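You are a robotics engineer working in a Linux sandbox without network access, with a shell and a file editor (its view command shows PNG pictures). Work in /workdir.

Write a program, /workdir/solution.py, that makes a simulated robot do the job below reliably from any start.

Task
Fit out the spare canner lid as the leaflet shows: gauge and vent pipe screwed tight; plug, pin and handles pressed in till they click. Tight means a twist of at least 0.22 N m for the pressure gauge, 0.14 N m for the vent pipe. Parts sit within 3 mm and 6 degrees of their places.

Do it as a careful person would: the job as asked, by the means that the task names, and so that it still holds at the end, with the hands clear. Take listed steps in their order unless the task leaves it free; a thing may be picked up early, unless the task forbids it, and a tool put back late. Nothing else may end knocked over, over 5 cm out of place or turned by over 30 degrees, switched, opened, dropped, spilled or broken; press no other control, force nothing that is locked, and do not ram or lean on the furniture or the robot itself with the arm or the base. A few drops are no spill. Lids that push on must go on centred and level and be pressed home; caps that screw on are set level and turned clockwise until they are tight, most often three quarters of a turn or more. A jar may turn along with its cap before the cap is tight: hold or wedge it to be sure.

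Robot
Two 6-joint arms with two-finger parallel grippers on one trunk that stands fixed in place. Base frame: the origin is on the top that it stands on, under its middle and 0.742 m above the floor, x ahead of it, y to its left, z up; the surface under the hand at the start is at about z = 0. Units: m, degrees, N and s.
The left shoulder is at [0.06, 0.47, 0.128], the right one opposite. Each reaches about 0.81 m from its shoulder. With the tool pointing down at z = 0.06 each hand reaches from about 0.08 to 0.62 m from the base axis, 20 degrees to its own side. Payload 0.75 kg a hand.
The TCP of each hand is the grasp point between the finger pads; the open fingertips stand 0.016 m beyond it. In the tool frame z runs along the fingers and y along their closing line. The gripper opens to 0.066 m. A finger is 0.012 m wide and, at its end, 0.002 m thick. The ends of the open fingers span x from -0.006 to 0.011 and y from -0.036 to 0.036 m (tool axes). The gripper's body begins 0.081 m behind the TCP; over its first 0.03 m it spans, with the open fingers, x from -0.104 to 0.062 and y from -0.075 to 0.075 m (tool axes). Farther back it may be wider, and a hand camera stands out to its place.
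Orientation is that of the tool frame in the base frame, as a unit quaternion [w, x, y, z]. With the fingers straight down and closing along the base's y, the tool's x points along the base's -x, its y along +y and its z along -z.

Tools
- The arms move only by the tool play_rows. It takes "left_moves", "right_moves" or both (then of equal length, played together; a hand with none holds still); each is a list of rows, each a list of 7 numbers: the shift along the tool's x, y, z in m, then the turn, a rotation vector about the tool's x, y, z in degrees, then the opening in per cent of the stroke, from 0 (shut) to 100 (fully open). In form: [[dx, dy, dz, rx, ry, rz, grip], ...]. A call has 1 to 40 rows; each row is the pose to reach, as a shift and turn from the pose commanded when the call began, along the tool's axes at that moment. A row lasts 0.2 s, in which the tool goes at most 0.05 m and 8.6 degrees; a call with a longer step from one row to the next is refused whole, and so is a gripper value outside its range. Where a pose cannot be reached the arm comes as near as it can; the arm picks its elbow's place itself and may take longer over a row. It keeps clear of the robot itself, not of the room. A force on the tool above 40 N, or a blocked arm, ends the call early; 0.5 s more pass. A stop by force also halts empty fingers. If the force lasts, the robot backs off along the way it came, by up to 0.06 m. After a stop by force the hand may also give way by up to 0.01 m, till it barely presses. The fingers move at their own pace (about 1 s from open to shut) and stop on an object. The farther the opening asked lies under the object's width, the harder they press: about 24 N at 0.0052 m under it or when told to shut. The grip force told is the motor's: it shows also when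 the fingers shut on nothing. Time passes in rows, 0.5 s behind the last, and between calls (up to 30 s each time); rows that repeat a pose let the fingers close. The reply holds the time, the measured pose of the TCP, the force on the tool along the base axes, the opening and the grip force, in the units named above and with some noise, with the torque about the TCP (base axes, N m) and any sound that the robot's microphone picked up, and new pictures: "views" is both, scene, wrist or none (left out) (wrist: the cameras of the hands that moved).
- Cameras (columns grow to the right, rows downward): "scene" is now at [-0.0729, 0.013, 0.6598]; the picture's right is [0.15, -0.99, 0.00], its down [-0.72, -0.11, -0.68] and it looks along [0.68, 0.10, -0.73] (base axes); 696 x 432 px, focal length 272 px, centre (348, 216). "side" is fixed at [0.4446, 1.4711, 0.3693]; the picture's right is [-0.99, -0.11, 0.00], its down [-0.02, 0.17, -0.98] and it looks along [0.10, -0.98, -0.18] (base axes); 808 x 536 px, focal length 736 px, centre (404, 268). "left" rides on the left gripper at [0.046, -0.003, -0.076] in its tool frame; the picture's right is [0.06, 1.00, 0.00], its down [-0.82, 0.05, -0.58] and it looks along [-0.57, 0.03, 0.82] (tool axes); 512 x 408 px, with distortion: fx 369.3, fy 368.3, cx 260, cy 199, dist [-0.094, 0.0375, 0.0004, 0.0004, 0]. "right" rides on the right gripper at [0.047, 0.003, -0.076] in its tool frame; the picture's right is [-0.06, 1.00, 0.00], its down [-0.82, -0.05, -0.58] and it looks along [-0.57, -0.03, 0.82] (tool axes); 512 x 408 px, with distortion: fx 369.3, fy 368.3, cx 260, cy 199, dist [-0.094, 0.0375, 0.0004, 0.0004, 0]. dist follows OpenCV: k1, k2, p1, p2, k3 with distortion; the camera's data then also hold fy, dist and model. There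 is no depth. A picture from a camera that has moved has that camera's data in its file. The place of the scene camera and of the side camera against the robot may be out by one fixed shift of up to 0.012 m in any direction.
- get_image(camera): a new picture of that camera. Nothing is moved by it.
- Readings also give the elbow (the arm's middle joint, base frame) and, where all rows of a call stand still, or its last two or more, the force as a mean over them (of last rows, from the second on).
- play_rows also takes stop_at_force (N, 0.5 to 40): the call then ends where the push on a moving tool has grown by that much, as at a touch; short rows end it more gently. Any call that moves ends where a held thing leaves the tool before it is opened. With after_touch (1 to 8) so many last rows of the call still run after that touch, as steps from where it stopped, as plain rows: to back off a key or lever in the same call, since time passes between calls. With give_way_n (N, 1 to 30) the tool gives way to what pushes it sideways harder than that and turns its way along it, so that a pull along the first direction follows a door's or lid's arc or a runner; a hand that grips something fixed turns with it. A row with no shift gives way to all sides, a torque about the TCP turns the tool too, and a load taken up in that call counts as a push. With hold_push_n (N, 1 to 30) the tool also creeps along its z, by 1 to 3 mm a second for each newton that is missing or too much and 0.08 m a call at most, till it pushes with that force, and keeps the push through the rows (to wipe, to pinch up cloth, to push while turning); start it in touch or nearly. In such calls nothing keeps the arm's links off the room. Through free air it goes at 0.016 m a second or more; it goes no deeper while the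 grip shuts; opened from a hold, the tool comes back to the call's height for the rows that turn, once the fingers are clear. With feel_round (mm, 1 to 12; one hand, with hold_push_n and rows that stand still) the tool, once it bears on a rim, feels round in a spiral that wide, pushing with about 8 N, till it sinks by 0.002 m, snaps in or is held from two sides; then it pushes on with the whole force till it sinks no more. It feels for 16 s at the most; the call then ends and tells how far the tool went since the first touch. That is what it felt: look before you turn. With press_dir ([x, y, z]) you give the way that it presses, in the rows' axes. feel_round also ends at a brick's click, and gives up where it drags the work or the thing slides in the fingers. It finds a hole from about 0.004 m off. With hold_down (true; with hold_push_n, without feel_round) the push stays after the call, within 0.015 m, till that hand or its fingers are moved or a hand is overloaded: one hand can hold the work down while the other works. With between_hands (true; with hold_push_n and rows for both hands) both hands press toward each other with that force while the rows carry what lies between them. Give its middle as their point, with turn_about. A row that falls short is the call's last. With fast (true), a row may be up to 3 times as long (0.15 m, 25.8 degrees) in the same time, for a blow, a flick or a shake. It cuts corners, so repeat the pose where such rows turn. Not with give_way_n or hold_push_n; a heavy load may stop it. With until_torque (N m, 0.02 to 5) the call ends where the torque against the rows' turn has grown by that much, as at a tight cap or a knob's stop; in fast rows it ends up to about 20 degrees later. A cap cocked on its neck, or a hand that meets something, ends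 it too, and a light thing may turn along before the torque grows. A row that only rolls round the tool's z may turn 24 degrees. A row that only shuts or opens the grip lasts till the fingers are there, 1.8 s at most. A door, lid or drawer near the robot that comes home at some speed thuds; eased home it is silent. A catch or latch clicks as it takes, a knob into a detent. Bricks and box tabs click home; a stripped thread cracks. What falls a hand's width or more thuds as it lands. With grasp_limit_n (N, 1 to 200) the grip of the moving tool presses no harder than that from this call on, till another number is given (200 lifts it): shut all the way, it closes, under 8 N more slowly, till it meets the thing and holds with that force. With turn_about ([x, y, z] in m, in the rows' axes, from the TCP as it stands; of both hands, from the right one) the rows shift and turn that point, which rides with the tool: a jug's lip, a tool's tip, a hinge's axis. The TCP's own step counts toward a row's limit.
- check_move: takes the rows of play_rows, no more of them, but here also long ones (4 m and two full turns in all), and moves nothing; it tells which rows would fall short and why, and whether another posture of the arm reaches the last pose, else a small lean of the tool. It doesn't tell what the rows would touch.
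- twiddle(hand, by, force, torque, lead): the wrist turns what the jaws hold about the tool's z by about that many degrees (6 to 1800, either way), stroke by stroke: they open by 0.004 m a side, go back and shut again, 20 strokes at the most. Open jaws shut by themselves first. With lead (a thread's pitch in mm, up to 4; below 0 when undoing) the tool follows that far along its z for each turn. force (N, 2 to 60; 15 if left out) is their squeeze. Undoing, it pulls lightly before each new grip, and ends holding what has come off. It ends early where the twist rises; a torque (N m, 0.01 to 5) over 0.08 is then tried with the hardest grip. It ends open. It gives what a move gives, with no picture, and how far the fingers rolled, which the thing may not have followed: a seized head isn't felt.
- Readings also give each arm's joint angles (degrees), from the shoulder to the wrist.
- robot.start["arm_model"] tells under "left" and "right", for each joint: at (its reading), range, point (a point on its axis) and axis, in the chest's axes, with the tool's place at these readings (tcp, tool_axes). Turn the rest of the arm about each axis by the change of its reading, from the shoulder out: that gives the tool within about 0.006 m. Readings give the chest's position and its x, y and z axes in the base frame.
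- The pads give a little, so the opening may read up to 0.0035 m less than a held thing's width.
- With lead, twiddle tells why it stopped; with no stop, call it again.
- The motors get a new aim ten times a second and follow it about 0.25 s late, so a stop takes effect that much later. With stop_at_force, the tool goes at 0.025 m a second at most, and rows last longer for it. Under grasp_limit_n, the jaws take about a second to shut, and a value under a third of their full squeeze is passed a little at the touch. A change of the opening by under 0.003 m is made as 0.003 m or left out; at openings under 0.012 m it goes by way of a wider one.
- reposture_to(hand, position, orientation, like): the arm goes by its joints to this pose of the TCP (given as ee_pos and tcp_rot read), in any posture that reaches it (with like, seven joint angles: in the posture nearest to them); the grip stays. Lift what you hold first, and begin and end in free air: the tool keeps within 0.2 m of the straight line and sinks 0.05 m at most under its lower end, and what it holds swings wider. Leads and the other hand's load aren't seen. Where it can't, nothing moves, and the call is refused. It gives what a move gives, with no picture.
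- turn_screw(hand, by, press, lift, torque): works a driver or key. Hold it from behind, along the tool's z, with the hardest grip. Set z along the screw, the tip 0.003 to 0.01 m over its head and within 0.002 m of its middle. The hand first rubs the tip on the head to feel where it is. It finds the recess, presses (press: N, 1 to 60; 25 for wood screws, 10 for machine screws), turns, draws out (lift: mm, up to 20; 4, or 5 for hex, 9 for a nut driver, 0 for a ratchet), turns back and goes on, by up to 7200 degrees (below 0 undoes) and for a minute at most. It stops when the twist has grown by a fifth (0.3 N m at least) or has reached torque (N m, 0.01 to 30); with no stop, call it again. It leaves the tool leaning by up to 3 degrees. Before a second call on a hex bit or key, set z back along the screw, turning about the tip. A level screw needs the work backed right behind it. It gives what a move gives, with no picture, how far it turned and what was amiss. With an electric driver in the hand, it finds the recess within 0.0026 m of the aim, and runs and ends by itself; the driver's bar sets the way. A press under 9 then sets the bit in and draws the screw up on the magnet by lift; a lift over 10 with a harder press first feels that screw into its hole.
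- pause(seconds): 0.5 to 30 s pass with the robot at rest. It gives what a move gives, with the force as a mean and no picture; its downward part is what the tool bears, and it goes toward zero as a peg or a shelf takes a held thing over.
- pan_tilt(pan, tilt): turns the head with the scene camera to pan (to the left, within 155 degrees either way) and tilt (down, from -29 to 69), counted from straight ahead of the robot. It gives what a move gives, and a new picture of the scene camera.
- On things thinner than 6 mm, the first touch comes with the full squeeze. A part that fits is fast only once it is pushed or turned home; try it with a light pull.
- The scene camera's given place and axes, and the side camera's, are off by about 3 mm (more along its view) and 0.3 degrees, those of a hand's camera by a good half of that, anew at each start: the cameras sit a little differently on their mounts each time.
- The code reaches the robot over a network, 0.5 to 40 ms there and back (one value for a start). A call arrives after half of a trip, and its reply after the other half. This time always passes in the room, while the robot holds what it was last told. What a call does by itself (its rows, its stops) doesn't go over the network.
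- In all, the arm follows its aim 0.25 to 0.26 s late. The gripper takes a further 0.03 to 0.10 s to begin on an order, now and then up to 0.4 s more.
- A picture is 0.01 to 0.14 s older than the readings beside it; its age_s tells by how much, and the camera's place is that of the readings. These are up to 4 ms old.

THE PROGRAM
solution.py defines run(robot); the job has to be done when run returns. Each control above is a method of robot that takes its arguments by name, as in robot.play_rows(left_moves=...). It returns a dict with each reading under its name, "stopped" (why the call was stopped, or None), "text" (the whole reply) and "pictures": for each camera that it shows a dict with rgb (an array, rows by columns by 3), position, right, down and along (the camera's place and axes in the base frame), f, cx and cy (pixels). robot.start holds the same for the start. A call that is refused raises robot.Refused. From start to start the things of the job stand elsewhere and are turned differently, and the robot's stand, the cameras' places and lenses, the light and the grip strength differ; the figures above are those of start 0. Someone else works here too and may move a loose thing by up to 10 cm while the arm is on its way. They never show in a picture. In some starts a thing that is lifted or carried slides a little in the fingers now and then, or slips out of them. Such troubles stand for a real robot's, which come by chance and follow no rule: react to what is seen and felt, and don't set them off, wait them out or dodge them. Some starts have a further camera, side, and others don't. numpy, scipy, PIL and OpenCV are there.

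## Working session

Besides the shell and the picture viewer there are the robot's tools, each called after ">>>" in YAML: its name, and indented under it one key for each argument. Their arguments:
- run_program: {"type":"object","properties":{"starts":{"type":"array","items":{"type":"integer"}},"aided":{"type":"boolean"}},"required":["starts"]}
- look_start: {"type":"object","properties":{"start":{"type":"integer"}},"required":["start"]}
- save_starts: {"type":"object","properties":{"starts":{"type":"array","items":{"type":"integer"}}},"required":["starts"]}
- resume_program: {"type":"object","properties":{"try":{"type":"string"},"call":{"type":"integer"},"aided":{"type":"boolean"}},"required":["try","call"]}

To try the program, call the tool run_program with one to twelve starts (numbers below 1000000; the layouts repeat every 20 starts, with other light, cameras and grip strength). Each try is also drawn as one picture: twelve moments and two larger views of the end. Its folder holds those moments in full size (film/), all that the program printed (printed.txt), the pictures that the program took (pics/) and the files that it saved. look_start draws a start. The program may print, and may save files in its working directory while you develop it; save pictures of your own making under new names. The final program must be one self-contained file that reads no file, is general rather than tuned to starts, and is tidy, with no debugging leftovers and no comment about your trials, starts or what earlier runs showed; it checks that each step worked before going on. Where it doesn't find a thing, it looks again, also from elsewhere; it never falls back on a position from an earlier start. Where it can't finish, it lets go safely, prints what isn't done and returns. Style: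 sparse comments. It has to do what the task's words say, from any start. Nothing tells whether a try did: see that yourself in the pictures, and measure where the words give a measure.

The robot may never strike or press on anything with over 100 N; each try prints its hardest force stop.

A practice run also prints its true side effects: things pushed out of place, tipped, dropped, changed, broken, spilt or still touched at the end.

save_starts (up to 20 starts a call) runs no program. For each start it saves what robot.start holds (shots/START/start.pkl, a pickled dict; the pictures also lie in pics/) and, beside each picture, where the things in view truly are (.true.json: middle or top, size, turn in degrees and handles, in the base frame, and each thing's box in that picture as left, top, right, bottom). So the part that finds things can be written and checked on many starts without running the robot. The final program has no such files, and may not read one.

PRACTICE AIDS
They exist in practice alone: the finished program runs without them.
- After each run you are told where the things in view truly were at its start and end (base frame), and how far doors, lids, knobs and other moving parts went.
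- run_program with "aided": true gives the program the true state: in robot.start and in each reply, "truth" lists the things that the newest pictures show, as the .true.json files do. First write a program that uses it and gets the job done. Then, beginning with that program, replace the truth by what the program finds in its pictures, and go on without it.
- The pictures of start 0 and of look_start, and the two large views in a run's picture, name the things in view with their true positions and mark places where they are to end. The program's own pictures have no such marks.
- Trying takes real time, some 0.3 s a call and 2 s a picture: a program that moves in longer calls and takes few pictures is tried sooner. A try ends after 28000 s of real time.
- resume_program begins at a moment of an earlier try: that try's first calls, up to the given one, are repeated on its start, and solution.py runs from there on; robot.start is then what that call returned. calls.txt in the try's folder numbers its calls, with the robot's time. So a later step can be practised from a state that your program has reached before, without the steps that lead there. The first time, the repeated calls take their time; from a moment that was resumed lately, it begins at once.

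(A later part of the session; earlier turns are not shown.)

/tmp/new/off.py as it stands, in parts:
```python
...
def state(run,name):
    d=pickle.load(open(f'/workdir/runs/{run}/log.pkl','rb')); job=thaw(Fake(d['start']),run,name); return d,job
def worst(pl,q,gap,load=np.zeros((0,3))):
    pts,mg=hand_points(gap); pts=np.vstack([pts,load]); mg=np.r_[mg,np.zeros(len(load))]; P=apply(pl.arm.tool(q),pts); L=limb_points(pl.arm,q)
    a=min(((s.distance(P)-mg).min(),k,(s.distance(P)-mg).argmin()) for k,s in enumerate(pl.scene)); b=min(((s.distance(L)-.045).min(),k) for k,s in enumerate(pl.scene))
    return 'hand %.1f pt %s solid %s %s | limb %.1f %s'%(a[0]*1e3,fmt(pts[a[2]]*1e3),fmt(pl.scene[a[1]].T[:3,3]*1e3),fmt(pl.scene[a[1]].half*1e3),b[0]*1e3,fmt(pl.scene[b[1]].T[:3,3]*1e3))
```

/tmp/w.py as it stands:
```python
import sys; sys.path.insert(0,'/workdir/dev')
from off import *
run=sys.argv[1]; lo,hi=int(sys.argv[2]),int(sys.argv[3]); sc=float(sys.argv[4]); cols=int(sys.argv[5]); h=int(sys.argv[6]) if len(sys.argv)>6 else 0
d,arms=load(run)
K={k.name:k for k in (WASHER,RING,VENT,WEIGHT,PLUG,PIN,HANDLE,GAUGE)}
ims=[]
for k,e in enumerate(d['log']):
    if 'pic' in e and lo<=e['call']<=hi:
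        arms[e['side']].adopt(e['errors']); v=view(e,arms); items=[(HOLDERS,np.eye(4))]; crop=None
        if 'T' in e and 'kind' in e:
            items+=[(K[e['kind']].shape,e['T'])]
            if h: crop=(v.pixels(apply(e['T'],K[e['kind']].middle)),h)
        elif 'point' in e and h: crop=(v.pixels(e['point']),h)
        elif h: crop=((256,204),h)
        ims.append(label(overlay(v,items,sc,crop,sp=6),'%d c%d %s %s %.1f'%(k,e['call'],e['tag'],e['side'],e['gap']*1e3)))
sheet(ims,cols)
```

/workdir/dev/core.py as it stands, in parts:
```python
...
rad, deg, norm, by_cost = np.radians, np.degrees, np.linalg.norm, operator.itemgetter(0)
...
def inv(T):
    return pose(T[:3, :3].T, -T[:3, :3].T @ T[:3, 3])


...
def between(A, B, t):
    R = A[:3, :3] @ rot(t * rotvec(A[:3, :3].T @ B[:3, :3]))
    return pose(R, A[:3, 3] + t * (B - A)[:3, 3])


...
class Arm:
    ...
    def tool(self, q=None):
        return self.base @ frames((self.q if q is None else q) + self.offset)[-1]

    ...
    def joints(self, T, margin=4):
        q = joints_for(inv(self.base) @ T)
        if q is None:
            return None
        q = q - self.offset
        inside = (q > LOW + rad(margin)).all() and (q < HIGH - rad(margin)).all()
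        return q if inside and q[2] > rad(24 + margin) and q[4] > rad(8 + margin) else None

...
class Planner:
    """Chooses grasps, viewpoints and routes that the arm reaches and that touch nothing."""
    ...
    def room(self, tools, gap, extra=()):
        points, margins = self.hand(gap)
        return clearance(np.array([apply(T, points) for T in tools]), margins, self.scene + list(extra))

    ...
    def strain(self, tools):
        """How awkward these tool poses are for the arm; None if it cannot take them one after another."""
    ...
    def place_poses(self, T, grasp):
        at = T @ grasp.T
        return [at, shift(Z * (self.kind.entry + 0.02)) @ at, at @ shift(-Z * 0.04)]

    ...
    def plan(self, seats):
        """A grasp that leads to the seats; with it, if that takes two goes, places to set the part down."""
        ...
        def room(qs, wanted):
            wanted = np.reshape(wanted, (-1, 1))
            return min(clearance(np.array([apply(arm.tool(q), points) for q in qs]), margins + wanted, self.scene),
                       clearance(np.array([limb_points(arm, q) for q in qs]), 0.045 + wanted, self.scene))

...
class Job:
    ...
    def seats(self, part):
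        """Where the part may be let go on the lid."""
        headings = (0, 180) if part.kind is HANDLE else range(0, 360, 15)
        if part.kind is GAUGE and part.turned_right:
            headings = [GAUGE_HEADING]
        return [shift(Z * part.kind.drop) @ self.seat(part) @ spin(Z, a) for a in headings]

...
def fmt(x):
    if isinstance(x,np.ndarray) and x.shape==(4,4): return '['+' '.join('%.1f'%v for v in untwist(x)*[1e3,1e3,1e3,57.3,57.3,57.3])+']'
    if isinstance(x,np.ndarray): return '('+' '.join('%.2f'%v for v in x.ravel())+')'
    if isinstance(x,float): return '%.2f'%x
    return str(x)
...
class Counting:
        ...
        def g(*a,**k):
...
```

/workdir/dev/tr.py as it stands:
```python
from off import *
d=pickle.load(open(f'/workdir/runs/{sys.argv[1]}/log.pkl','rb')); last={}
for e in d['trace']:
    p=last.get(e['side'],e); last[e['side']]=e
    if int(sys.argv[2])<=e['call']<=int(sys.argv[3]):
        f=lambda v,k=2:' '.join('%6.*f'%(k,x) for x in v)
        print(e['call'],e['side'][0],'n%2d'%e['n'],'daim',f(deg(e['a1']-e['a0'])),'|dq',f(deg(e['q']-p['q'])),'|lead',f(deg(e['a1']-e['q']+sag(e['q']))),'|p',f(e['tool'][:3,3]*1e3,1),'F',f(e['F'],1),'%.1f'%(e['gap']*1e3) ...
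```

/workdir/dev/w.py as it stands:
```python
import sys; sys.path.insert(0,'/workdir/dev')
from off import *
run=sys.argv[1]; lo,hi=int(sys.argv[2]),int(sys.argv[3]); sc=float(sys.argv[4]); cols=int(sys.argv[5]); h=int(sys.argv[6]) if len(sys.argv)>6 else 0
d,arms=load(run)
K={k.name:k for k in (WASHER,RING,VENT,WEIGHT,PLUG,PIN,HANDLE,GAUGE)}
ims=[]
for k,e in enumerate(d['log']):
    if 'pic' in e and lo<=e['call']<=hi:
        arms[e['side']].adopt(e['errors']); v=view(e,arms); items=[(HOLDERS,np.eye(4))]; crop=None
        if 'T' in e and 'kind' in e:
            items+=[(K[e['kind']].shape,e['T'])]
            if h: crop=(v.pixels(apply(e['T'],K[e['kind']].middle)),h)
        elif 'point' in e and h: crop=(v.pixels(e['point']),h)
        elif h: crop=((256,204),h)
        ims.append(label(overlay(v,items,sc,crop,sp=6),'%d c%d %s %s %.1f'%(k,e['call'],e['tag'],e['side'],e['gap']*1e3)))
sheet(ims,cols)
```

View /workdir/view/a.png

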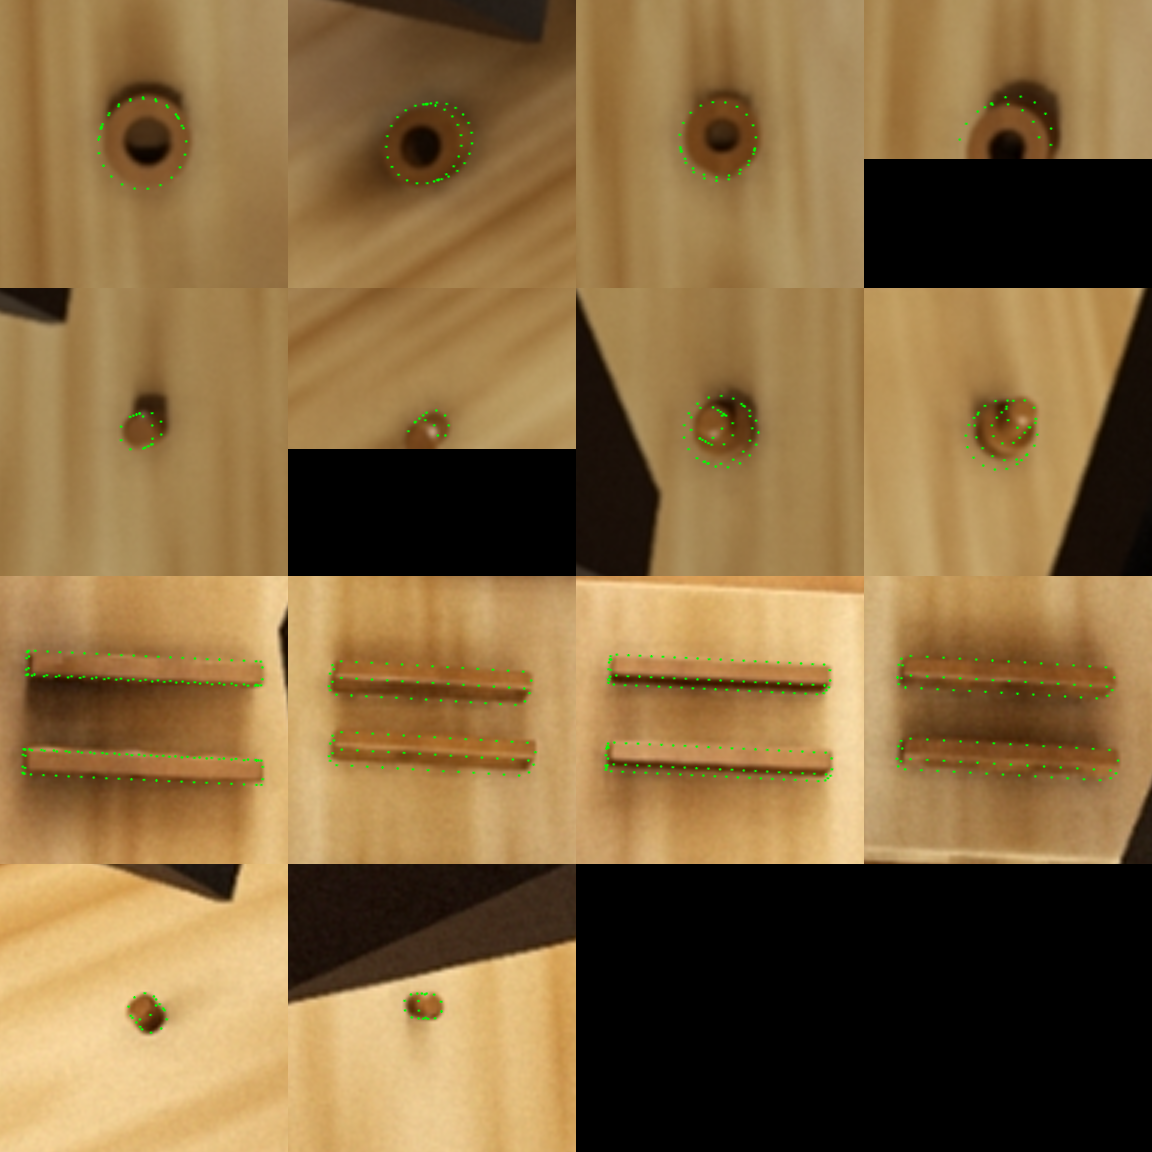

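```bash
cd /workdir; grep -v -E "  to |settled|stroke|step|dial" runs/039_start65/log.txt | sed -n '/before 2/,/before 6/p' | cut -c1-170 | head -60
```

```text
1232|1140|651 MARK before 2
1244|1167|679 sight ring (0.81) (24.45 235.07 23.66)
1244|1169|679 sight ring (0.81) (24.88 319.67 22.48)
1244|1171|679 sight weight (0.82) (-86.54 346.81 38.11)
1244|1177|679 sight handle (0.75) (-85.73 235.68 21.63)
1244|1191|679 sight vent pipe (0.63 0.56 0.51) (139.58 287.10 24.69)
1250|1221|718 examine vent pipe 3 (0.66) (139.72 287.30 25.39) true-est (0.28 -0.30 0.61) tilt 85/85.5 yaw 96.0
1250|1224|718 plan vent pipe 3.39 (0, -62, 4, 0) direct
1254|1236|735 pre 0.66 218 0.67 [0.3 0.4 -0.5 0.3 -0.5 0.0] [0.2 0.2 -0.3 0.0 -0.1 0.0]
1257|1239|740 at [0.3 -0.6 0.5 -0.1 0.2 0.1]
1258|1240|741 grip [0.2 -0.3 0.2 0.3 0.2 -0.0] 25.10 27.00 33.10
1261|1246|745 held 0.72 214 [0.6 -0.1 0.9 0.4 -1.4 -0.0] 25.10 true-est (0.09 0.22 -0.65) tilt 87/86.9 yaw 94.0
1261|1246|745 TROUBLE vent pipe it sits badly in the fingers
1275|1278|776 examine vent pipe 3 (0.63) (138.52 287.93 25.43) true-est (0.48 0.07 0.57) tilt 85/84.9 yaw 97.0
1275|1282|776 plan vent pipe 3.40 (0, -62, 6, 0) direct
1279|1298|798 pre 0.69 220 0.68 [0.8 0.3 0.3 0.1 -0.9 0.0] [0.5 -0.0 0.4 -0.2 -0.6 -0.0]
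1283|1301|803 at [0.7 0.4 0.3 0.1 -0.1 0.2]
1284|1306|804 grip [-0.1 -0.6 0.5 0.5 -0.3 0.3] 25.10 27.00 32.90
1287|1312|808 held 0.76 221 [0.3 0.0 1.7 -0.1 -1.3 -0.0] 25.10 true-est (0.10 -0.04 -0.82) tilt 86/86.7 yaw 94.0
1287|1312|808 TROUBLE vent pipe it sits badly in the fingers
1301|1343|839 examine vent pipe 3 (0.66) (139.12 287.88 25.50) true-est (-0.12 0.12 0.50) tilt 85/85.2 yaw 97.0
1402|1433|839 plan vent pipe 3.61 (0, -62, 2.5, 0) direct
1406|1451|901 pre 0.66 216 0.69 [0.4 0.4 -0.2 0.0 -0.8 -0.0] [0.2 0.1 0.0 -0.1 -0.4 -0.0]
1414|1457|910 at [0.4 0.0 -0.4 0.1 -0.1 0.1]
1415|1458|912 grip [0.0 -0.9 -0.8 0.3 -0.1 0.1] 25.10 27.00 32.70
1418|1463|916 held 0.73 214 [0.4 -0.0 1.3 0.2 -1.5 -0.0] 25.10 true-est (0.00 -0.04 -0.52) tilt 87/87.2 yaw 93.0
1418|1463|916 TROUBLE vent pipe it sits badly in the fingers
1421|1468|920   STOPPED stopped in row 3 (left hand): the held thing left the tool; the commanded pose is now the measured one
1421|1468|920 TROUBLE vent pipe stopped in row 3 (left hand): the held thing left the tool; the commanded pose is now the measured one
1442|1523|984 sight ring (0.79) (24.70 235.34 22.99)
1442|1527|984 sight ring (0.79) (24.61 320.02 24.33)
1442|1535|984 sight weight (0.76) (-86.34 346.59 37.64)
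1442|1541|984 sight handle (0.75) (-86.01 234.34 24.52)
1442|1545|984 sight vent pipe (0.74) (160.48 266.84 23.01)
1448|1570|1013 examine vent pipe 3 (0.70) (160.77 266.18 21.77) true-est (0.23 0.82 0.23) tilt 110/110.4 yaw -51.0
1554|1671|1013 plan vent pipe 5.02 (0, -105, 6, 0) set down [90.0 450.0 13.3 0.0 90.0 0.0]
1557|1679|1069 pre 0.63 180 0.68 [-3.2 0.3 -0.7 1.0 -1.1 -0.0] [-0.4 -0.2 -0.1 -0.1 -0.5 -0.0]
1565|1686|1078 at [-0.1 0.5 0.1 -0.0 0.0 0.2]
1566|1688|1079 grip [0.1 0.6 -0.2 -0.2 -0.0 0.1] 26.00 27.00 32.80
1569|1693|1083 held 0.66 192 [0.1 0.1 -0.4 0.1 -0.3 0.0] 26.00 true-est (0.31 1.31 0.69) tilt 110/111.3 yaw -52.0
1571|1704|1090 held 0.71 194 [-0.4 -0.1 -0.2 0.1 0.6 0.0] 26.00 true-est (-0.32 0.62 0.87) tilt 89/89.0 yaw 61.0
1588|1736|1116 examine vent pipe 3 (0.59) (-112.85 145.03 25.89) true-est (-0.15 0.97 0.11) tilt 85/83.6 yaw 62.0
1588|1741|1116 plan vent pipe 2.53 (0, -54, 6, 0) direct
1591|1755|1132 pre 0.60 231 0.66 [0.1 0.3 -1.5 -1.0 -1.7 -0.0] [-0.1 -0.0 -0.9 -0.4 -1.3 -0.0]
1596|1761|1139 at [-0.1 -0.4 0.2 0.2 0.1 0.2]
1597|1764|1140 grip [0.4 -0.6 0.1 0.2 0.2 0.2] 25.10 27.00 33.30
1600|1771|1144 held 0.76 249 [1.3 -0.1 0.2 0.6 -0.8 0.0] 25.10 true-est (-1.64 0.76 -0.20) tilt 86/85.7 yaw 62.0
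1602|1786|1152 held 0.68 250 [0.2 -0.1 0.2 0.4 0.5 0.0] 25.10 true-est (-1.27 -0.19 -0.71) tilt 0/0.4 yaw 112.0
1602|1786|1152 aside 0.62 223 (0.26 -0.64 0.00)
1621|1825|1181 lid (0.69) 483 [-0.2 -0.4 0.0 -0.0 0.0 0.1] true (0 0) 0
1621|1825|1181 examine vent pipe 3 (0.75) (0.01 71.84 79.66) true-est (-0.01 0.16 -0.66) tilt 0/0.4 yaw 113.0
1621|1825|1181 off [0.3 0.1 4.4 -0.5 -0.2 -131.0] 0.41
1621|1826|1181 window -8 68
1693|2040|1299   STOPPED stopped in row 7 (left hand): the torque grew by the amount asked; the commanded pose is now the measured one
1696|2047|1302 GAVE UP 2 dev time limit
1697|2062|1308   STOPPED stopped in row 24 (left hand): the held thing left the tool; the commanded pose is now the measured one
1697|2062|1308   SOUND heard thud
1700|2073|1313 MARK before 6
```

```bash
cd /workdir; for s in 39 75 60; do echo == $s; grep -E "MARK|TROUBLE|plan|examine|held|off|window|stroke" runs/039_start$s/log.txt | sed -n '/before 1$/,/before 2/p' | cut -c1-150; done
```

```text
== 39
113|368|248 MARK before 1
119|394|264 examine gauge 3 (0.80) (210.38 -58.12 11.70) true-est (-0.38 1.12 -0.70) tilt 90/90.6 yaw 135.0
256|548|264 plan gauge 7.08 (0, 120, 4, 180) set down [-109.5 -166.3 23.5 87.8 23.5 23.5]
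266|562|313 TROUBLE gauge it is stuck
279|593|344 examine gauge 3 (0.79) (206.45 -58.78 11.65) true-est (-0.45 0.78 -0.65) tilt 90/90.8 yaw 134.0
418|692|344 plan gauge 7.09 (0, 120, 6, 180) set down [-109.5 -166.3 23.5 87.8 23.5 23.5]
429|708|392 TROUBLE gauge it is stuck
442|742|423 examine gauge 3 (0.77) (206.23 -63.02 11.36) true-est (-0.23 1.02 -0.36) tilt 90/90.7 yaw 136.0
581|814|423 plan gauge 7.11 (0, -120, 6, 0) set down [-109.5 -166.3 23.5 87.8 23.5 23.5]
592|834|475 TROUBLE gauge it is stuck
605|861|502 examine gauge 3 (0.77) (205.70 -64.99 11.53) true-est (0.30 0.99 -0.53) tilt 90/90.7 yaw 140.0
742|936|502 plan gauge 7.23 (0, -120, 4, 0) set down [-109.5 -166.3 23.5 87.8 23.5 23.5]
759|960|563 held 0.74 438 [0.6 -0.2 0.5 0.3 -1.2 -0.1] 54.30 true-est (0.04 0.81 0.53) tilt 90/91.7 yaw 140.0
762|979|579 held 0.41 437 [-0.0 -0.3 -0.1 1.1 0.3 -0.0] 54.00 true-est (-1.20 -1.07 -0.53) tilt 85/89.7 yaw 36.0
779|1012|607 examine gauge 3 (0.84) (-88.54 -199.21 23.53) true-est (0.54 -0.79 -0.53) tilt 90/90.3 yaw 35.0
779|1022|607 plan gauge 2.65 (0, 54, 6, 180) direct
788|1043|632 held 0.75 258 [-0.5 0.1 -0.3 -0.5 1.0 0.0] 54.10 true-est (0.47 -1.20 0.93) tilt 90/91.5 yaw 35.0
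791|1055|643 held 0.74 258 [-0.6 -0.1 -0.0 0.2 -0.8 0.1] 54.10 true-est (-0.15 -0.54 -0.03) tilt 1/0.9 yaw -135.0
806|1084|673 examine gauge 3 (0.75) (0.80 0.39 102.06) true-est (-0.80 -0.39 0.94) tilt 0/0.4 yaw -135.0
806|1084|673 off [0.1 0.8 2.7 0.3 -0.4 -134.5] 0.41
806|1084|673 window -168 168
818|1125|704   stroke 335.58 (-0.11 -2.29 117.84) 0.08 21.30
825|1146|720   stroke 515.45 (0.19 -0.82 120.94) 0.12 21.30
833|1168|737   stroke 695.46 (-0.22 -2.12 121.64) 0.14 21.30
840|1190|753   stroke 875.45 (-0.11 -1.71 120.74) 0.14 21.30
849|1214|771   stroke 1055.42 (0.48 -0.03 120.74) 0.09 21.30
860|1235|787   stroke 1103.30 (1.18 -0.63 121.92) 0.76 21.50
868|1251|806 examine gauge 3 (0.73) (0.13 -0.58 98.78) true-est (-0.13 -0.42 0.22) tilt 0/0.2 yaw -157.0
868|1251|806 off [-0.3 1.0 -0.6 0.1 0.2 -156.0] 0.17
868|1251|806 MARK before 2
== 75
95|407|247 MARK before 1
101|445|266 examine gauge 3 (0.77) (61.10 -225.38 23.96) true-est (-0.10 0.38 -0.96) tilt 90/90.4 yaw 40.0
367|645|266 plan gauge 3.88 (0, -54, 6, 0) set down [60.0 -450.0 0.0 0.0 0.0 0.0]
380|678|339 held 0.73 328 [0.3 0.1 0.3 -0.3 -0.1 0.2] 54.40 true-est (0.09 -0.82 -0.32) tilt 90/90.6 yaw 39.0
386|689|347 held 0.73 326 [0.0 -0.1 0.0 0.4 0.1 0.0] 54.40 true-est (-0.24 -0.64 -0.24) tilt 0/0.6 yaw 0.0
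402|719|374 examine gauge 3 (0.68) (-220.33 -149.13 38.23) true-est (0.33 -0.87 0.77) tilt 0/0.2 yaw 0.0
402|720|374 plan gauge -0.19 (0, 0, 13, 0) direct
412|738|394 held 0.81 335 [0.6 -0.0 0.0 -0.3 0.6 -0.3] 52.90 true-est (0.05 -1.33 0.36) tilt 0/0.8 yaw 0.0
414|746|401 held 0.81 336 [-0.3 -0.0 0.4 0.1 -0.1 -0.1] 52.90 true-est (-0.78 0.23 -0.54) tilt 0/0.2 yaw -84.0
433|778|430 examine gauge 3 (0.77) (-0.55 -0.20 103.16) true-est (-0.45 -0.80 -0.16) tilt 0/0.4 yaw -84.0
433|778|430 off [-0.3 0.5 3.8 0.1 -0.4 -84.5] 0.39
433|778|430 window -168 168
438|799|446   stroke 208.82 (-0.13 -0.36 120.93) 0.13 21.20
449|822|466   stroke 388.61 (-0.12 -0.19 123.98) 0.12 21.20
458|844|484   stroke 568.21 (-0.44 -1.24 120.91) 0.12 21.20
469|866|504   stroke 748.14 (-1.36 -3.05 123.49) 0.13 21.20
479|887|522   stroke 927.96 (0.39 0.33 123.24) 0.09 21.20
490|910|542   stroke 1107.78 (0.08 0.02 123.40) 0.43 21.20
503|928|559   stroke 1127.78 (-0.13 -0.67 122.86) 0.67 21.40
512|945|580 examine gauge 3 (0.71) (0.12 0.61 98.61) true-est (-0.12 -0.61 0.39) tilt 0/0.5 yaw -119.0
512|945|580 off [0.3 0.4 -0.7 0.1 -0.6 -118.8] 0.50
512|945|580 MARK before 2
== 60
107|394|254 MARK before 1
113|419|274 examine gauge 3 (0.78) (169.10 -267.98 23.66) true-est (-0.10 -0.02 -0.66) tilt 90/90.1 yaw -19.0
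336|612|274 plan gauge 3.76 (2, -33, 6, 0) direct
339|628|332 TROUBLE gauge it has moved
347|658|356 examine gauge 3 (0.81) (196.67 -253.73 17.35) true-est (-0.67 0.73 -0.35) tilt 88/88.1 yaw 0.0
582|775|356 plan gauge 4.23 (0, -47, 4, 0) set down [-220.0 -150.0 0.0 0.0 0.0 0.0]
584|787|411 TROUBLE gauge it has moved
591|807|432 examine gauge 3 (0.81) (197.15 -252.94 12.23) true-est (-0.15 0.94 -1.23) tilt 90/90.5 yaw 7.0
908|959|432 plan gauge 6.81 (4, 90, 6, 180) set down [40.0 -411.1 11.5 90.0 0.0 0.0]
924|980|510 held 0.81 509 [-0.2 -0.0 0.6 -0.1 -0.2 -0.4] 54.40 true-est (0.17 0.63 -1.67) tilt 90/90.3 yaw 7.0
926|987|516 held 0.80 508 [0.1 -0.0 0.0 -0.0 0.1 -0.4] 54.40 true-est (-0.37 1.20 -1.34) tilt 90/89.8 yaw 30.0
944|1019|546 examine gauge 3 (0.78) (42.03 -449.48 12.22) true-est (-0.03 0.48 -1.22) tilt 90/90.3 yaw 29.0
1151|1097|546 plan gauge 3.86 (0, -47, 6, 0) set down [-220.0 -150.0 0.0 0.0 0.0 0.0]
1160|1120|606 held 0.78 285 [0.3 0.0 0.9 0.1 0.6 -0.1] 54.40 true-est (-0.53 1.45 -1.32) tilt 90/89.4 yaw 30.0
1162|1129|614 held 0.73 284 [-0.1 0.0 -0.1 -0.9 0.1 -0.1] 54.40 true-est (-0.57 0.79 -0.60) tilt 1/1.0 yaw -61.0
1178|1158|640 examine gauge 3 (0.69) (-39.27 -288.14 50.25) true-est (0.27 0.14 0.75) tilt 0/0.5 yaw -60.0
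1178|1164|640 plan gauge -0.15 (0, 0, 13, 0) direct
1195|1190|672 held 0.82 354 [0.6 -0.0 0.6 0.4 0.3 -0.2] 52.90 true-est (-0.91 0.33 -0.50) tilt 0/0.4 yaw -60.0
1197|1200|680 held 0.81 353 [0.1 -0.3 -0.3 0.4 0.1 -0.0] 52.90 true-est (-0.09 0.87 -0.12) tilt 1/1.0 yaw -84.0
1220|1235|713 examine gauge 3 (0.82) (-0.50 -0.18 103.04) true-est (0.50 0.18 -0.04) tilt 0/0.1 yaw -84.0
1220|1235|713 off [0.1 0.4 3.7 -0.0 0.0 -84.4] 0.05
1220|1235|713 window -168 168
1230|1260|736   stroke 205.24 (-0.49 -0.86 120.16) 0.11 21.20
1241|1283|756   stroke 384.91 (-0.49 -0.55 121.95) 0.11 21.20
1249|1307|772   stroke 564.94 (-0.28 -0.22 121.12) 0.10 21.20
1260|1330|792   stroke 745.18 (-0.37 0.28 120.38) 0.10 21.20
1271|1354|813   stroke 924.97 (-1.52 -1.99 121.24) 0.14 21.20
1284|1383|834   stroke 1087.57 (-1.08 -0.74 117.26) 0.61 21.20
1292|1397|851 examine gauge 3 (0.81) (-0.71 -1.45 98.36) true-est (-0.29 0.45 0.64) tilt 0/0.3 yaw -91.0
1292|1397|851 off [0.3 0.4 -1.0 0.0 -0.3 -90.9] 0.29
1292|1397|851 MARK before 2
```

```bash
cd /workdir; for s in 75 60 39 63 64 66 68 73 74 78 65; do echo == $s; grep -E "MARK|off|stroke|step|lid" runs/039_start$s/log.txt | sed -n '/before 1$/,/before 2/p' | grep -v MARK | tail -n 14 | cut -d' ' -f2- | cut -c1-100 | grep -v -E "stroke [0-9]{3}\." ; done
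```

```text
== 75
lid (0.65) 608 [-0.0 -0.8 0.0 -0.0 -0.0 0.2] true (-1 -1) 0
off [-0.3 0.5 3.8 0.1 -0.4 -84.5] 0.39
  stroke 1107.78 (0.08 0.02 123.40) 0.43 21.20
    step -8.68 0.12
    step -7.12 0.51
    step -5.60 0.67
  stroke 1127.78 (-0.13 -0.67 122.86) 0.67 21.40
lid (0.64) 678 [0.1 -0.0 0.0 -0.0 -0.0 0.1] true (0 0) 0
off [0.3 0.4 -0.7 0.1 -0.6 -118.8] 0.50
== 60
lid (0.69) 772 [-0.6 -0.5 0.0 0.0 0.0 -0.0] true (0 0) 0
off [0.1 0.4 3.7 -0.0 0.0 -84.4] 0.05
    step 148.28 0.32
    step 150.05 0.61
  stroke 1087.57 (-1.08 -0.74 117.26) 0.61 21.20
lid (0.73) 770 [-0.9 -2.0 0.0 -0.0 0.0 -0.2] true (-1 -1) 0
off [0.3 0.4 -1.0 0.0 -0.3 -90.9] 0.29
== 39
lid (0.64) 747 [0.9 -0.6 -0.0 -0.0 -0.0 0.0] true (0 0) 0
off [0.1 0.8 2.7 0.3 -0.4 -134.5] 0.41
  stroke 1055.42 (0.48 -0.03 120.74) 0.09 21.30
    step 32.78 0.16
    step 34.22 0.54
    step 35.60 0.76
  stroke 1103.30 (1.18 -0.63 121.92) 0.76 21.50
lid (0.64) 574 [0.5 -1.5 -0.0 -0.0 -0.0 -0.3] true (0 -1) 0
off [-0.3 1.0 -0.6 0.1 0.2 -156.0] 0.17
== 63
lid (0.64) 758 [-0.5 -0.2 0.0 0.0 0.0 -0.1] true (0 0) 0
off [0.2 0.2 3.5 -0.2 -0.0 -83.9] 0.23
    step 163.65 0.32
    step 165.37 0.57
  stroke 1086.57 (-0.37 -1.73 120.98) 0.57 21.50
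lid (0.65) 745 [-0.8 -0.6 0.0 0.0 0.0 -0.2] true (0 0) 0
off [0.7 0.2 -1.1 0.1 0.1 -90.1] 0.15
== 64
lid (0.69) 622 [0.3 -0.4 -0.0 -0.0 -0.0 -0.0] true (0 0) 0
off [-0.2 0.6 3.8 0.1 -0.5 -91.2] 0.42
    step 151.10 0.10
    step 152.73 0.36
    step 153.87 0.60
  stroke 1079.94 (-0.66 -0.87 118.08) 0.60 21.40
lid (0.69) 715 [-0.4 -1.7 -0.0 -0.0 -0.0 -0.1] true (-1 -1) 0
off [0.4 0.5 -1.3 0.1 -0.3 -90.4] 0.27
== 66
lid (0.65) 620 [-0.7 -1.5 0.0 0.0 -0.0 0.3] true (-1 -1) 0
off [0.0 0.4 4.0 -0.1 -0.4 -83.5] 0.36
    step 147.25 0.08
    step 148.72 0.36
    step 150.13 0.63
  stroke 1089.48 (-1.00 -1.07 122.43) 0.63 21.30
lid (0.69) 748 [-1.0 -2.0 0.0 -0.0 -0.0 0.1] true (-1 -2) 0
off [0.5 0.3 -1.1 0.0 -0.3 -91.8] 0.24
== 68
lid (0.67) 597 [0.8 -0.2 0.0 0.0 -0.0 -0.1] true (0 0) 0
off [-0.2 0.7 3.6 0.1 -0.2 -84.2] 0.20
    step 151.49 0.12
    step 152.98 0.43
    step 154.51 0.64
  stroke 1088.41 (0.00 -0.83 121.31) 0.64 21.30
lid (0.67) 740 [0.3 -0.5 0.0 0.0 -0.0 -0.1] true (0 0) 0
off [0.6 0.3 -1.3 0.1 -0.4 -91.1] 0.32
== 73
lid (0.63) 609 [0.2 -0.3 0.0 -0.0 -0.0 -0.1] true (0 0) 0
off [0.0 0.2 2.7 -0.2 -0.4 -85.2] 0.42
    step 146.98 0.15
    step 148.40 0.43
    step 150.01 0.72
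  stroke 1088.45 (-0.05 -0.08 124.79) 0.72 21.40
lid (0.65) 738 [-0.3 -0.6 -0.0 -0.0 -0.0 -0.1] true (0 0) 0
off [0.8 0.8 -1.3 0.4 -0.3 -92.4] 0.48
== 74
lid (0.62) 695 [0.8 -0.3 0.0 -0.0 0.0 -0.0] true (0 0) 0
off [0.0 0.8 2.9 -0.2 -0.3 -84.9] 0.35
    step 157.78 0.23
    step 159.07 0.43
    step 160.71 0.71
  stroke 1087.43 (0.85 1.27 117.62) 0.71 21.30
lid (0.60) 735 [0.5 -1.2 -0.0 -0.0 0.0 -0.1] true (0 -1) 0
off [0.8 0.8 -1.9 0.1 -0.4 -90.4] 0.34
== 78
lid (0.65) 617 [0.1 -0.3 0.0 0.0 0.0 0.0] true (0 0) 0
off [0.1 0.1 2.8 -0.5 0.4 -84.8] 0.55
    step 158.40 0.30
    step 160.05 0.59
  stroke 1086.94 (0.33 -1.20 121.18) 0.59 21.50
lid (0.63) 727 [0.2 -0.4 0.0 0.0 0.0 -0.1] true (0 0) 0
off [0.9 0.4 -2.1 0.0 -0.3 -91.4] 0.26
== 65
lid (0.66) 710 [0.3 -0.6 -0.0 -0.0 -0.0 -0.1] true (0 0) 0
off [0.2 0.4 3.1 -0.2 -0.6 -84.2] 0.55
  stroke 1045.94 (-0.08 0.02 120.47) 0.14 21.40
    step 29.21 0.17
    step 30.73 0.41
    step 31.98 0.64
  stroke 1090.28 (0.50 -0.70 120.67) 0.64 21.40
lid (0.66) 607 [-0.2 -0.1 0.0 -0.0 0.0 -0.0] true (0 0) 0
off [0.9 0.0 -0.8 -0.2 0.1 -93.3] 0.17
```

```bash
cd /workdir; ls start0/pics view; ls shots | head -30
```

```text
start0/pics:
000_left.json
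000_left.png
000_right.json
000_right.png
000_scene.json
000_scene.png
000_side.json
000_side.png

view:
a.png
b.png
d_gauge.png
d_handle.png
d_pin.png
d_pipe.png
d_plug.png
d_washer.png
d_weight.png
0
1
10
11
12
13
14
15
16
17
18
19
2
3
4
5
6
7
8
9
```

```bash
cd /workdir/dev; cat > p4.py <<'E'
from off import *
d,job=state('039_start65','before 3' if 0 else 'before 2')
arm=job.arms['left']; part=job.parts[2]
fits=[e for e in d['log'] if e['tag']=='fit' and e['kind']=='vent pipe']; held=[e for e in d['log'] if e['tag']=='held' and e['kind']=='vent pipe']
part.T=fits[0]['T']; job.arms['right'].q=job.arms['right'].parking
pl=Planner(job,arm,part); g,places=pl.plan(job.seats(part)); print(g.key)
def rep(g):
    for k,T in enumerate(job.seats(part)):
        ps=pl.place_poses(T,g); qs=[arm.joints(P,margin=-20) for P in ps]
        if all(q is not None for q in qs):
            r=min(pl.room([ps[0],between(ps[0],ps[1],.5),ps[1]],g.width),pl.room([ps[0],ps[2]],g.opening))
            if r>-.01: print(k*15,pl.strain(ps),'room %.1f'%(r*1e3),deg(qs[0]).round(0),deg(qs[1]).round(0),deg(qs[2]).round(0),worst(pl,qs[0],g.opening))
rep(g)
g2=copy.copy(g); g2.T=inv(inv(arm.tool(held[0]['q']))@held[0]['T']); print(fmt(inv(g.T)@g2.T)); rep(g2)
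E
python3 p4.py
```

```text
1232|3|651 plan vent pipe 3.39 (0, -62, 4, 0) direct
(0, -62, 4, 0)
0 1.6273532249748606 room -2.7 [-41.  49.  63. -40. 114. -43.] [-41.  47.  62. -41. 116. -45.] [-38.  54.  49. -41. 122. -47.] hand 1.5 pt (-105.00 25.00 -85.00) solid (10.00 0.00 6.00) (160.00 360.00 6.00) | limb 31.9 (331.04 181.67 98.11)
15 1.653510839313733 room -1.9 [-37.  42.  77. -46. 102. -46.] [-37.  40.  76. -46. 104. -48.] [-34.  45.  68. -45. 108. -48.] hand 1.5 pt (-105.00 25.00 -85.00) solid (10.00 0.00 6.00) (160.00 360.00 6.00) | limb 37.4 (331.04 181.67 98.11)
30 1.684503948545605 room 1.5 [-34.  35.  90. -52.  90. -48.] [-34.  33.  89. -52.  92. -50.] [-30.  36.  84. -50.  96. -49.] hand 1.5 pt (-105.00 25.00 -85.00) solid (10.00 0.00 6.00) (160.00 360.00 6.00) | limb 53.7 (331.04 181.67 98.11)
45 1.7251626975924963 room 1.5 [-32.  29. 103. -60.  79. -48.] [-32.  25. 102. -60.  81. -52.] [-27.  28. 100. -57.  84. -50.] hand 1.5 pt (-105.00 25.00 -85.00) solid (10.00 0.00 6.00) (160.00 360.00 6.00) | limb 79.7 (331.04 181.67 98.11)
60 1.783497115496035 room 1.5 [-31.  22. 115. -70.  67. -47.] [-31.  18. 114. -69.  69. -52.] [-25.  20. 114. -66.  72. -49.] hand 1.5 pt (-105.00 25.00 -85.00) solid (10.00 0.00 6.00) (160.00 360.00 6.00) | limb 73.4 (-0.17 160.30 34.18)
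75 1.8742994856841257 room 1.5 [-32.  16. 126. -84.  56. -45.] [-32.  12. 125. -81.  56. -50.] [-26.  12. 128. -78.  60. -47.] hand 1.5 pt (-105.00 25.00 -85.00) solid (10.00 0.00 6.00) (160.00 360.00 6.00) | limb 68.0 (-0.17 160.30 34.18)
90 2.027797095723752 room 1.5 [ -36.   10.  136. -103.   45.  -39.] [-36.   5. 135. -98.  44. -46.] [-30.   4. 139. -95.  48. -43.] hand 1.5 pt (-105.00 -25.00 -85.00) solid (10.00 0.00 6.00) (160.00 360.00 6.00) | limb 68.8 (-0.17 160.30 34.18)
105 2.3114896181380105 room 1.5 [ -44.    6.  143. -131.   35.  -27.] [ -44.    0.  142. -124.   31.  -36.] [ -39.   -3.  148. -122.   35.  -34.] hand 1.5 pt (-105.00 -25.00 -85.00) solid (10.00 0.00 6.00) (160.00 360.00 6.00) | limb 68.0 (-0.17 160.30 34.18)
120 None room 1.5 [ -55.    4.  146. -172.   30.   -6.] [ -55.   -2.  145. -170.   23.   -8.] [ -54.   -6.  152. -169.   26.   -8.] hand 1.5 pt (-105.00 -25.00 -85.00) solid (10.00 0.00 6.00) (160.00 360.00 6.00) | limb 73.4 (-0.17 160.30 34.18)
135 2.4915592741491115 room 1.5 [-67.   5. 144. 145.  32.  19.] [-67.  -1. 143. 138.  27.  26.] [-71.  -4. 150. 136.  31.  25.] hand 1.5 pt (-105.00 -25.00 -85.00) solid (10.00 0.00 6.00) (160.00 360.00 6.00) | limb 83.7 (10.00 0.00 6.00)
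150 2.1084167931269 room 1.5 [-77.   8. 139. 112.  41.  34.] [-77.   3. 138. 106.  39.  42.] [-83.   1. 143. 103.  43.  39.] hand 1.5 pt (-105.00 -25.00 -85.00) solid (10.00 0.00 6.00) (160.00 360.00 6.00) | limb 76.9 (-0.18 -0.10 30.18)
165 1.917665238847073 room 1.5 [-82.  13. 130.  90.  52.  41.] [-82.   9. 129.  86.  52.  48.] [-88.   9. 132.  83.  56.  44.] hand 1.5 pt (-105.00 -25.00 -85.00) solid (10.00 0.00 6.00) (160.00 360.00 6.00) | limb 68.2 (-0.18 -0.10 32.90)
180 1.8088324900022812 room 1.5 [-84.  19. 119.  75.  63.  45.] [-84.  16. 118.  73.  64.  50.] [-90.  16. 119.  70.  67.  47.] hand 1.5 pt (-105.00 -25.00 -85.00) solid (10.00 0.00 6.00) (160.00 360.00 6.00) | limb 58.9 (-0.18 -0.10 32.90)
195 1.741086219249675 room -9.5 [-84.  26. 107.  64.  74.  46.] [-84.  23. 106.  63.  76.  50.] [-89.  25. 105.  60.  79.  48.] hand -9.5 pt (-105.00 25.00 -85.00) solid (-0.18 -0.10 19.00) (135.00 135.00 7.00) | limb 50.7 (-0.18 -0.10 32.90)
210 1.6953372610566482 room -9.5 [-82.  33.  95.  55.  86.  46.] [-82.  30.  94.  55.  88.  49.] [-86.  33.  90.  53.  91.  48.] hand -14.7 pt (-83.33 25.00 -85.00) solid (-0.18 -0.10 30.18) (112.50 112.50 17.18) | limb 45.0 (-0.18 -0.10 32.90)
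225 1.6616724439893318 room -9.5 [-79.  40.  82.  48.  98.  45.] [-79.  37.  81.  48. 100.  48.] [-83.  41.  74.  47. 104.  47.] hand -20.2 pt (-83.33 25.00 -85.00) solid (-0.18 -0.10 32.90) (106.00 106.00 19.90) | limb 41.0 (-72.18 -0.09 57.30)
240 1.6343754992759518 room -9.5 [-76.  47.  68.  42. 109.  42.] [-76.  44.  67.  43. 112.  45.] [-78.  51.  56.  42. 117.  46.] hand -20.2 pt (-83.33 0.00 -85.00) solid (-0.18 -0.10 32.90) (106.00 106.00 19.90) | limb 24.7 (0.82 -0.04 109.61)
255 None room -9.5 [-72.  54.  54.  36. 121.  38.] [-72.  51.  53.  37. 124.  40.] [-74.  62.  33.  40. 132.  46.] hand -20.2 pt (-83.33 -25.00 -85.00) solid (-0.18 -0.10 32.90) (106.00 106.00 19.90) | limb 8.7 (0.82 -0.04 109.61)
345 None room -9.5 [-45.  56.  49. -33. 125. -38.] [-45.  54.  48. -35. 128. -40.] [-43.  70.  19. -42. 140. -51.] hand -9.5 pt (-105.00 -25.00 -85.00) solid (-0.18 -0.10 19.00) (135.00 135.00 7.00) | limb 37.5 (331.04 181.67 98.11)
[-0.5 0.1 1.5 0.2 1.6 0.3]
0 None room -4.8 [-40.  50.  63. -41. 114. -42.] [-40.  48.  62. -42. 117. -45.] [-38.  55.  49. -42. 122. -47.] hand -3.3 pt (-105.00 25.00 -85.00) solid (10.00 0.00 6.00) (160.00 360.00 6.00) | limb 27.6 (331.04 181.67 98.11)
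15 1.7378502922302534 room -3.9 [-37.  43.  77. -47. 103. -45.] [-37.  40.  76. -47. 105. -48.] [-34.  46.  68. -46. 109. -48.] hand -3.3 pt (-105.00 25.00 -85.00) solid (10.00 0.00 6.00) (160.00 360.00 6.00) | limb 33.3 (331.04 181.67 98.11)
30 1.7694313437503157 room -3.3 [-34.  36.  90. -53.  91. -47.] [-34.  33.  89. -54.  93. -49.] [-30.  37.  85. -51.  96. -48.] hand -3.3 pt (-105.00 25.00 -85.00) solid (10.00 0.00 6.00) (160.00 360.00 6.00) | limb 49.9 (331.04 181.67 98.11)
45 1.8113370552632453 room -3.3 [-31.  29. 103. -62.  79. -47.] [-31.  26. 102. -61.  81. -50.] [-27.  29. 100. -58.  84. -48.] hand -3.3 pt (-105.00 25.00 -85.00) solid (10.00 0.00 6.00) (160.00 360.00 6.00) | limb 76.2 (331.04 181.67 98.11)
60 1.8721482831984715 room -3.3 [-31.  23. 115. -72.  68. -45.] [-31.  19. 115. -71.  69. -50.] [-25.  20. 115. -68.  73. -47.] hand -3.3 pt (-105.00 25.00 -85.00) solid (10.00 0.00 6.00) (160.00 360.00 6.00) | limb 69.6 (-0.17 160.30 34.18)
75 1.9677058714388567 room -3.3 [-32.  17. 127. -86.  57. -42.] [-32.  12. 126. -83.  57. -48.] [-25.  13. 128. -80.  61. -44.] hand -3.3 pt (-105.00 25.00 -85.00) solid (10.00 0.00 6.00) (160.00 360.00 6.00) | limb 64.0 (-0.17 160.30 34.18)
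90 2.1295884837034973 room -3.3 [ -36.   11.  136. -106.   47.  -36.] [ -36.    6.  135. -101.   45.  -43.] [-30.   5. 140. -98.  50. -40.] hand -3.3 pt (-105.00 25.00 -85.00) solid (10.00 0.00 6.00) (160.00 360.00 6.00) | limb 64.9 (-0.17 160.30 34.18)
105 2.422575187443432 room -3.3 [ -44.    7.  143. -134.   38.  -24.] [ -44.    1.  142. -128.   33.  -32.] [ -39.   -1.  149. -125.   38.  -30.] hand -3.3 pt (-105.00 25.00 -85.00) solid (10.00 0.00 6.00) (160.00 360.00 6.00) | limb 64.1 (-0.17 160.30 34.18)
120 None room -3.3 [ -56.    5.  146. -173.   33.   -4.] [ -55.   -1.  145. -171.   26.   -6.] [ -55.   -4.  153. -171.   30.   -6.] hand -3.3 pt (-105.00 25.00 -85.00) solid (10.00 0.00 6.00) (160.00 360.00 6.00) | limb 69.9 (-0.17 160.30 34.18)
135 2.570713694645696 room -3.3 [-68.   6. 145. 146.  35.  17.] [-68.   0. 144. 140.  30.  24.] [-71.  -3. 151. 138.  34.  22.] hand -3.3 pt (-105.00 25.00 -85.00) solid (10.00 0.00 6.00) (160.00 360.00 6.00) | limb 78.8 (10.00 0.00 6.00)
150 2.2081023615641184 room -3.3 [-77.   9. 139. 114.  43.  32.] [-77.   4. 138. 108.  41.  39.] [-83.   3. 143. 106.  45.  36.] hand -3.3 pt (-105.00 25.00 -85.00) solid (10.00 0.00 6.00) (160.00 360.00 6.00) | limb 73.6 (-0.18 -0.10 30.18)
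165 2.010788142916085 room -3.3 [-82.  14. 130.  92.  53.  40.] [-82.  10. 129.  88.  53.  46.] [-89.  10. 132.  85.  57.  42.] hand -3.3 pt (-105.00 25.00 -85.00) solid (10.00 0.00 6.00) (160.00 360.00 6.00) | limb 64.8 (-0.18 -0.10 32.90)
180 1.8975510876480743 room -3.3 [-84.  20. 119.  76.  64.  44.] [-84.  17. 118.  74.  65.  49.] [-90.  18. 119.  71.  68.  46.] hand -3.3 pt (-105.00 25.00 -85.00) solid (10.00 0.00 6.00) (160.00 360.00 6.00) | limb 55.1 (-0.18 -0.10 32.90)
195 1.8274611731026145 room -4.8 [-84.  27. 107.  65.  75.  46.] [-84.  24. 106.  64.  77.  49.] [-89.  26. 105.  61.  80.  47.] hand -8.5 pt (-83.33 25.00 -85.00) solid (-0.18 -0.10 27.45) (119.00 119.00 14.45) | limb 46.4 (-0.18 -0.10 32.90)
210 1.780534925161827 room -5.1 [-82.  34.  94.  56.  87.  46.] [-82.  31.  94.  56.  89.  49.] [-86.  34.  90.  54.  92.  48.] hand -19.2 pt (-83.33 25.00 -85.00) solid (-0.18 -0.10 30.18) (112.50 112.50 17.18) | limb 40.3 (-0.18 -0.10 32.90)
225 1.746302283313978 room -5.1 [-80.  40.  81.  49.  99.  45.] [-80.  38.  80.  49. 101.  48.] [-83.  42.  73.  48. 105.  48.] hand -23.2 pt (-83.33 25.00 -85.00) solid (-0.18 -0.10 32.90) (106.00 106.00 19.90) | limb 36.8 (-72.18 -0.09 57.30)
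240 1.7187390864433874 room -5.1 [-76.  47.  68.  43. 110.  43.] [-76.  45.  67.  44. 113.  45.] [-79.  52.  55.  43. 118.  47.] hand -23.3 pt (-83.33 0.00 -85.00) solid (-0.18 -0.10 32.90) (106.00 106.00 19.90) | limb 23.9 (0.82 -0.04 109.61)
255 None room -5.1 [-72.  54.  54.  37. 122.  39.] [-72.  52.  53.  38. 125.  41.] [-74.  64.  32.  42. 133.  47.] hand -23.5 pt (-83.33 -25.00 -85.00) solid (-0.18 -0.10 32.90) (106.00 106.00 19.90) | limb 7.6 (0.82 -0.04 109.61)
345 None room -5.1 [-45.  57.  49. -34. 126. -38.] [-45.  55.  48. -36. 129. -40.] [-43.  72.  16. -45. 141. -52.] hand -8.6 pt (-83.33 -25.00 -85.00) solid (-0.18 -0.10 27.45) (119.00 119.00 14.45) | limb 33.2 (331.04 181.67 98.11)
```

```bash
cd /workdir/dev; python3 tr.py 039_start39 262 270 | cut -c1-230; python3 tr.py 039_start39 754 760 | cut -c1-230;  python3 w.py 039_start39 114 260 1.0 2
```

```text
262 r n 5 daim   0.47   1.96  -2.09  -0.91  -0.59   0.87 |dq   0.11   2.06  -1.88  -1.14   0.01   0.66 |lead   0.28   0.50  -0.74   0.14  -0.32   0.06 |p  215.7  -54.8   21.8 F   -7.3   -6.9   -0.2 65.9 
263 r n 2 daim  -0.07  -0.17  -0.17   0.88  -0.12  -0.99 |dq  -0.02   0.13  -0.42   0.80  -0.36  -0.44 |lead   0.24   0.20  -0.49   0.22  -0.08  -0.49 |p  216.8  -51.8   23.9 F   -1.5   -1.6    1.2 65.9 
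264 r n 2 daim  -0.05  -0.12   0.13  -0.04   0.52  -0.12 |dq   0.02   0.01   0.01  -0.03   0.34  -0.06 |lead   0.17   0.06  -0.37   0.21   0.09  -0.55 |p  215.8  -52.3   23.1 F   -1.4   -0.9    0.0 65.9 
265 r n 2 daim   0.00   0.00   0.00   0.00   0.00   0.00 |dq   0.04   0.02  -0.02  -0.10   0.21  -0.49 |lead   0.13   0.04  -0.35   0.31  -0.11  -0.06 |p  215.2  -52.5   22.6 F    2.7    1.7    1.2 54.5 may_stop grasp_limit_n
266 r n 4 daim  -0.16  -1.83  -1.04  -0.30   1.71   1.31 |dq  -0.01  -0.22  -0.52  -0.04   1.85   1.01 |lead  -0.02  -1.57  -0.86   0.04  -0.25   0.24 |p  212.8  -54.2   25.6 F   -0.1   -0.8   -4.4 54.5 
267 r n 3 daim   0.04   1.34   0.81   0.17   0.05  -0.05 |dq   0.03  -0.08   0.26   0.16   0.02   0.09 |lead  -0.00  -0.15  -0.31   0.05  -0.23   0.11 |p  211.5  -54.3   24.8 F   -1.2   -1.3   -1.2 54.5 may_stop
268 r n 6 daim   0.03  -1.87  -1.88  -0.39   2.89   0.65 |dq  -0.01  -0.58  -1.15  -0.24   2.67   0.50 |lead   0.04  -1.45  -1.04  -0.10  -0.01   0.26 |p  209.9  -55.8   34.6 F   -1.1    0.5   -3.6 54.5 
269 r n 3 daim  -0.18  -1.35  -1.24  -0.18   0.14  -1.19 |dq   0.01  -1.30  -1.42  -0.29   0.29  -0.76 |lead  -0.15  -1.23  -0.84   0.01  -0.15  -0.17 |p  215.8  -52.0   58.3 F    3.1    2.3   -3.5 54.5 
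270 r n13 daim  -0.16   3.25   3.66   0.82  -5.12  -0.34 |dq  -0.06   1.35   2.93   0.68  -5.15  -0.47 |lead  -0.25   0.74  -0.11   0.15  -0.11  -0.04 |p  216.8  -51.1   32.0 F    0.9    1.5    0.1 54.5 
754 r n 2 daim  -0.02  -0.04  -0.12   0.59  -0.03  -0.08 |dq   0.03   0.06  -0.60   0.14   0.60   0.30 |lead   0.05   0.42  -0.20   0.26  -0.14   0.06 |p  207.5  -62.9   21.8 F   -5.3   -4.5   -0.3 65.9 
755 r n 2 daim  -0.01  -0.03   0.86   0.06  -0.39  -0.54 |dq   0.01  -0.01   0.60   0.21  -0.97  -0.17 |lead   0.03   0.40   0.06   0.11   0.44  -0.31 |p  207.5  -62.6   19.6 F    3.7    2.9    0.4 65.9 
756 r n 2 daim   0.00   0.00   0.00   0.00   0.00   0.00 |dq  -0.01   0.00   0.12   0.01   0.28  -0.32 |lead   0.03   0.39  -0.06   0.10   0.15   0.01 |p  206.3  -63.4   18.3 F   -2.0   -0.9   -0.5 54.3 may_stop grasp_limit_n
757 r n 5 daim   0.05  -1.70  -1.69  -0.63   1.78   1.33 |dq   0.03  -0.38  -1.01  -0.38   1.77   1.00 |lead   0.05  -0.93  -0.74  -0.15   0.16   0.34 |p  206.2  -63.3   26.2 F    1.0    1.7   -4.6 54.3 
758 r n 7 daim  -0.08  -2.07  -1.45  -0.37   2.70   0.35 |dq   0.01  -2.18  -1.71  -0.51   2.70   0.35 |lead  -0.04  -0.83  -0.47  -0.02   0.16   0.34 |p  208.5  -61.9   57.2 F    3.9    3.5   -3.3 54.3 
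759 r n 1 daim   0.00   0.00   0.00   0.00   0.00   0.00 |dq   0.01   0.01  -0.09  -0.09   0.10   0.19 |lead  -0.05  -0.84  -0.38   0.08   0.06   0.15 |p  208.6  -61.9   57.5 F    5.0    3.4   -3.9 54.3 views
```

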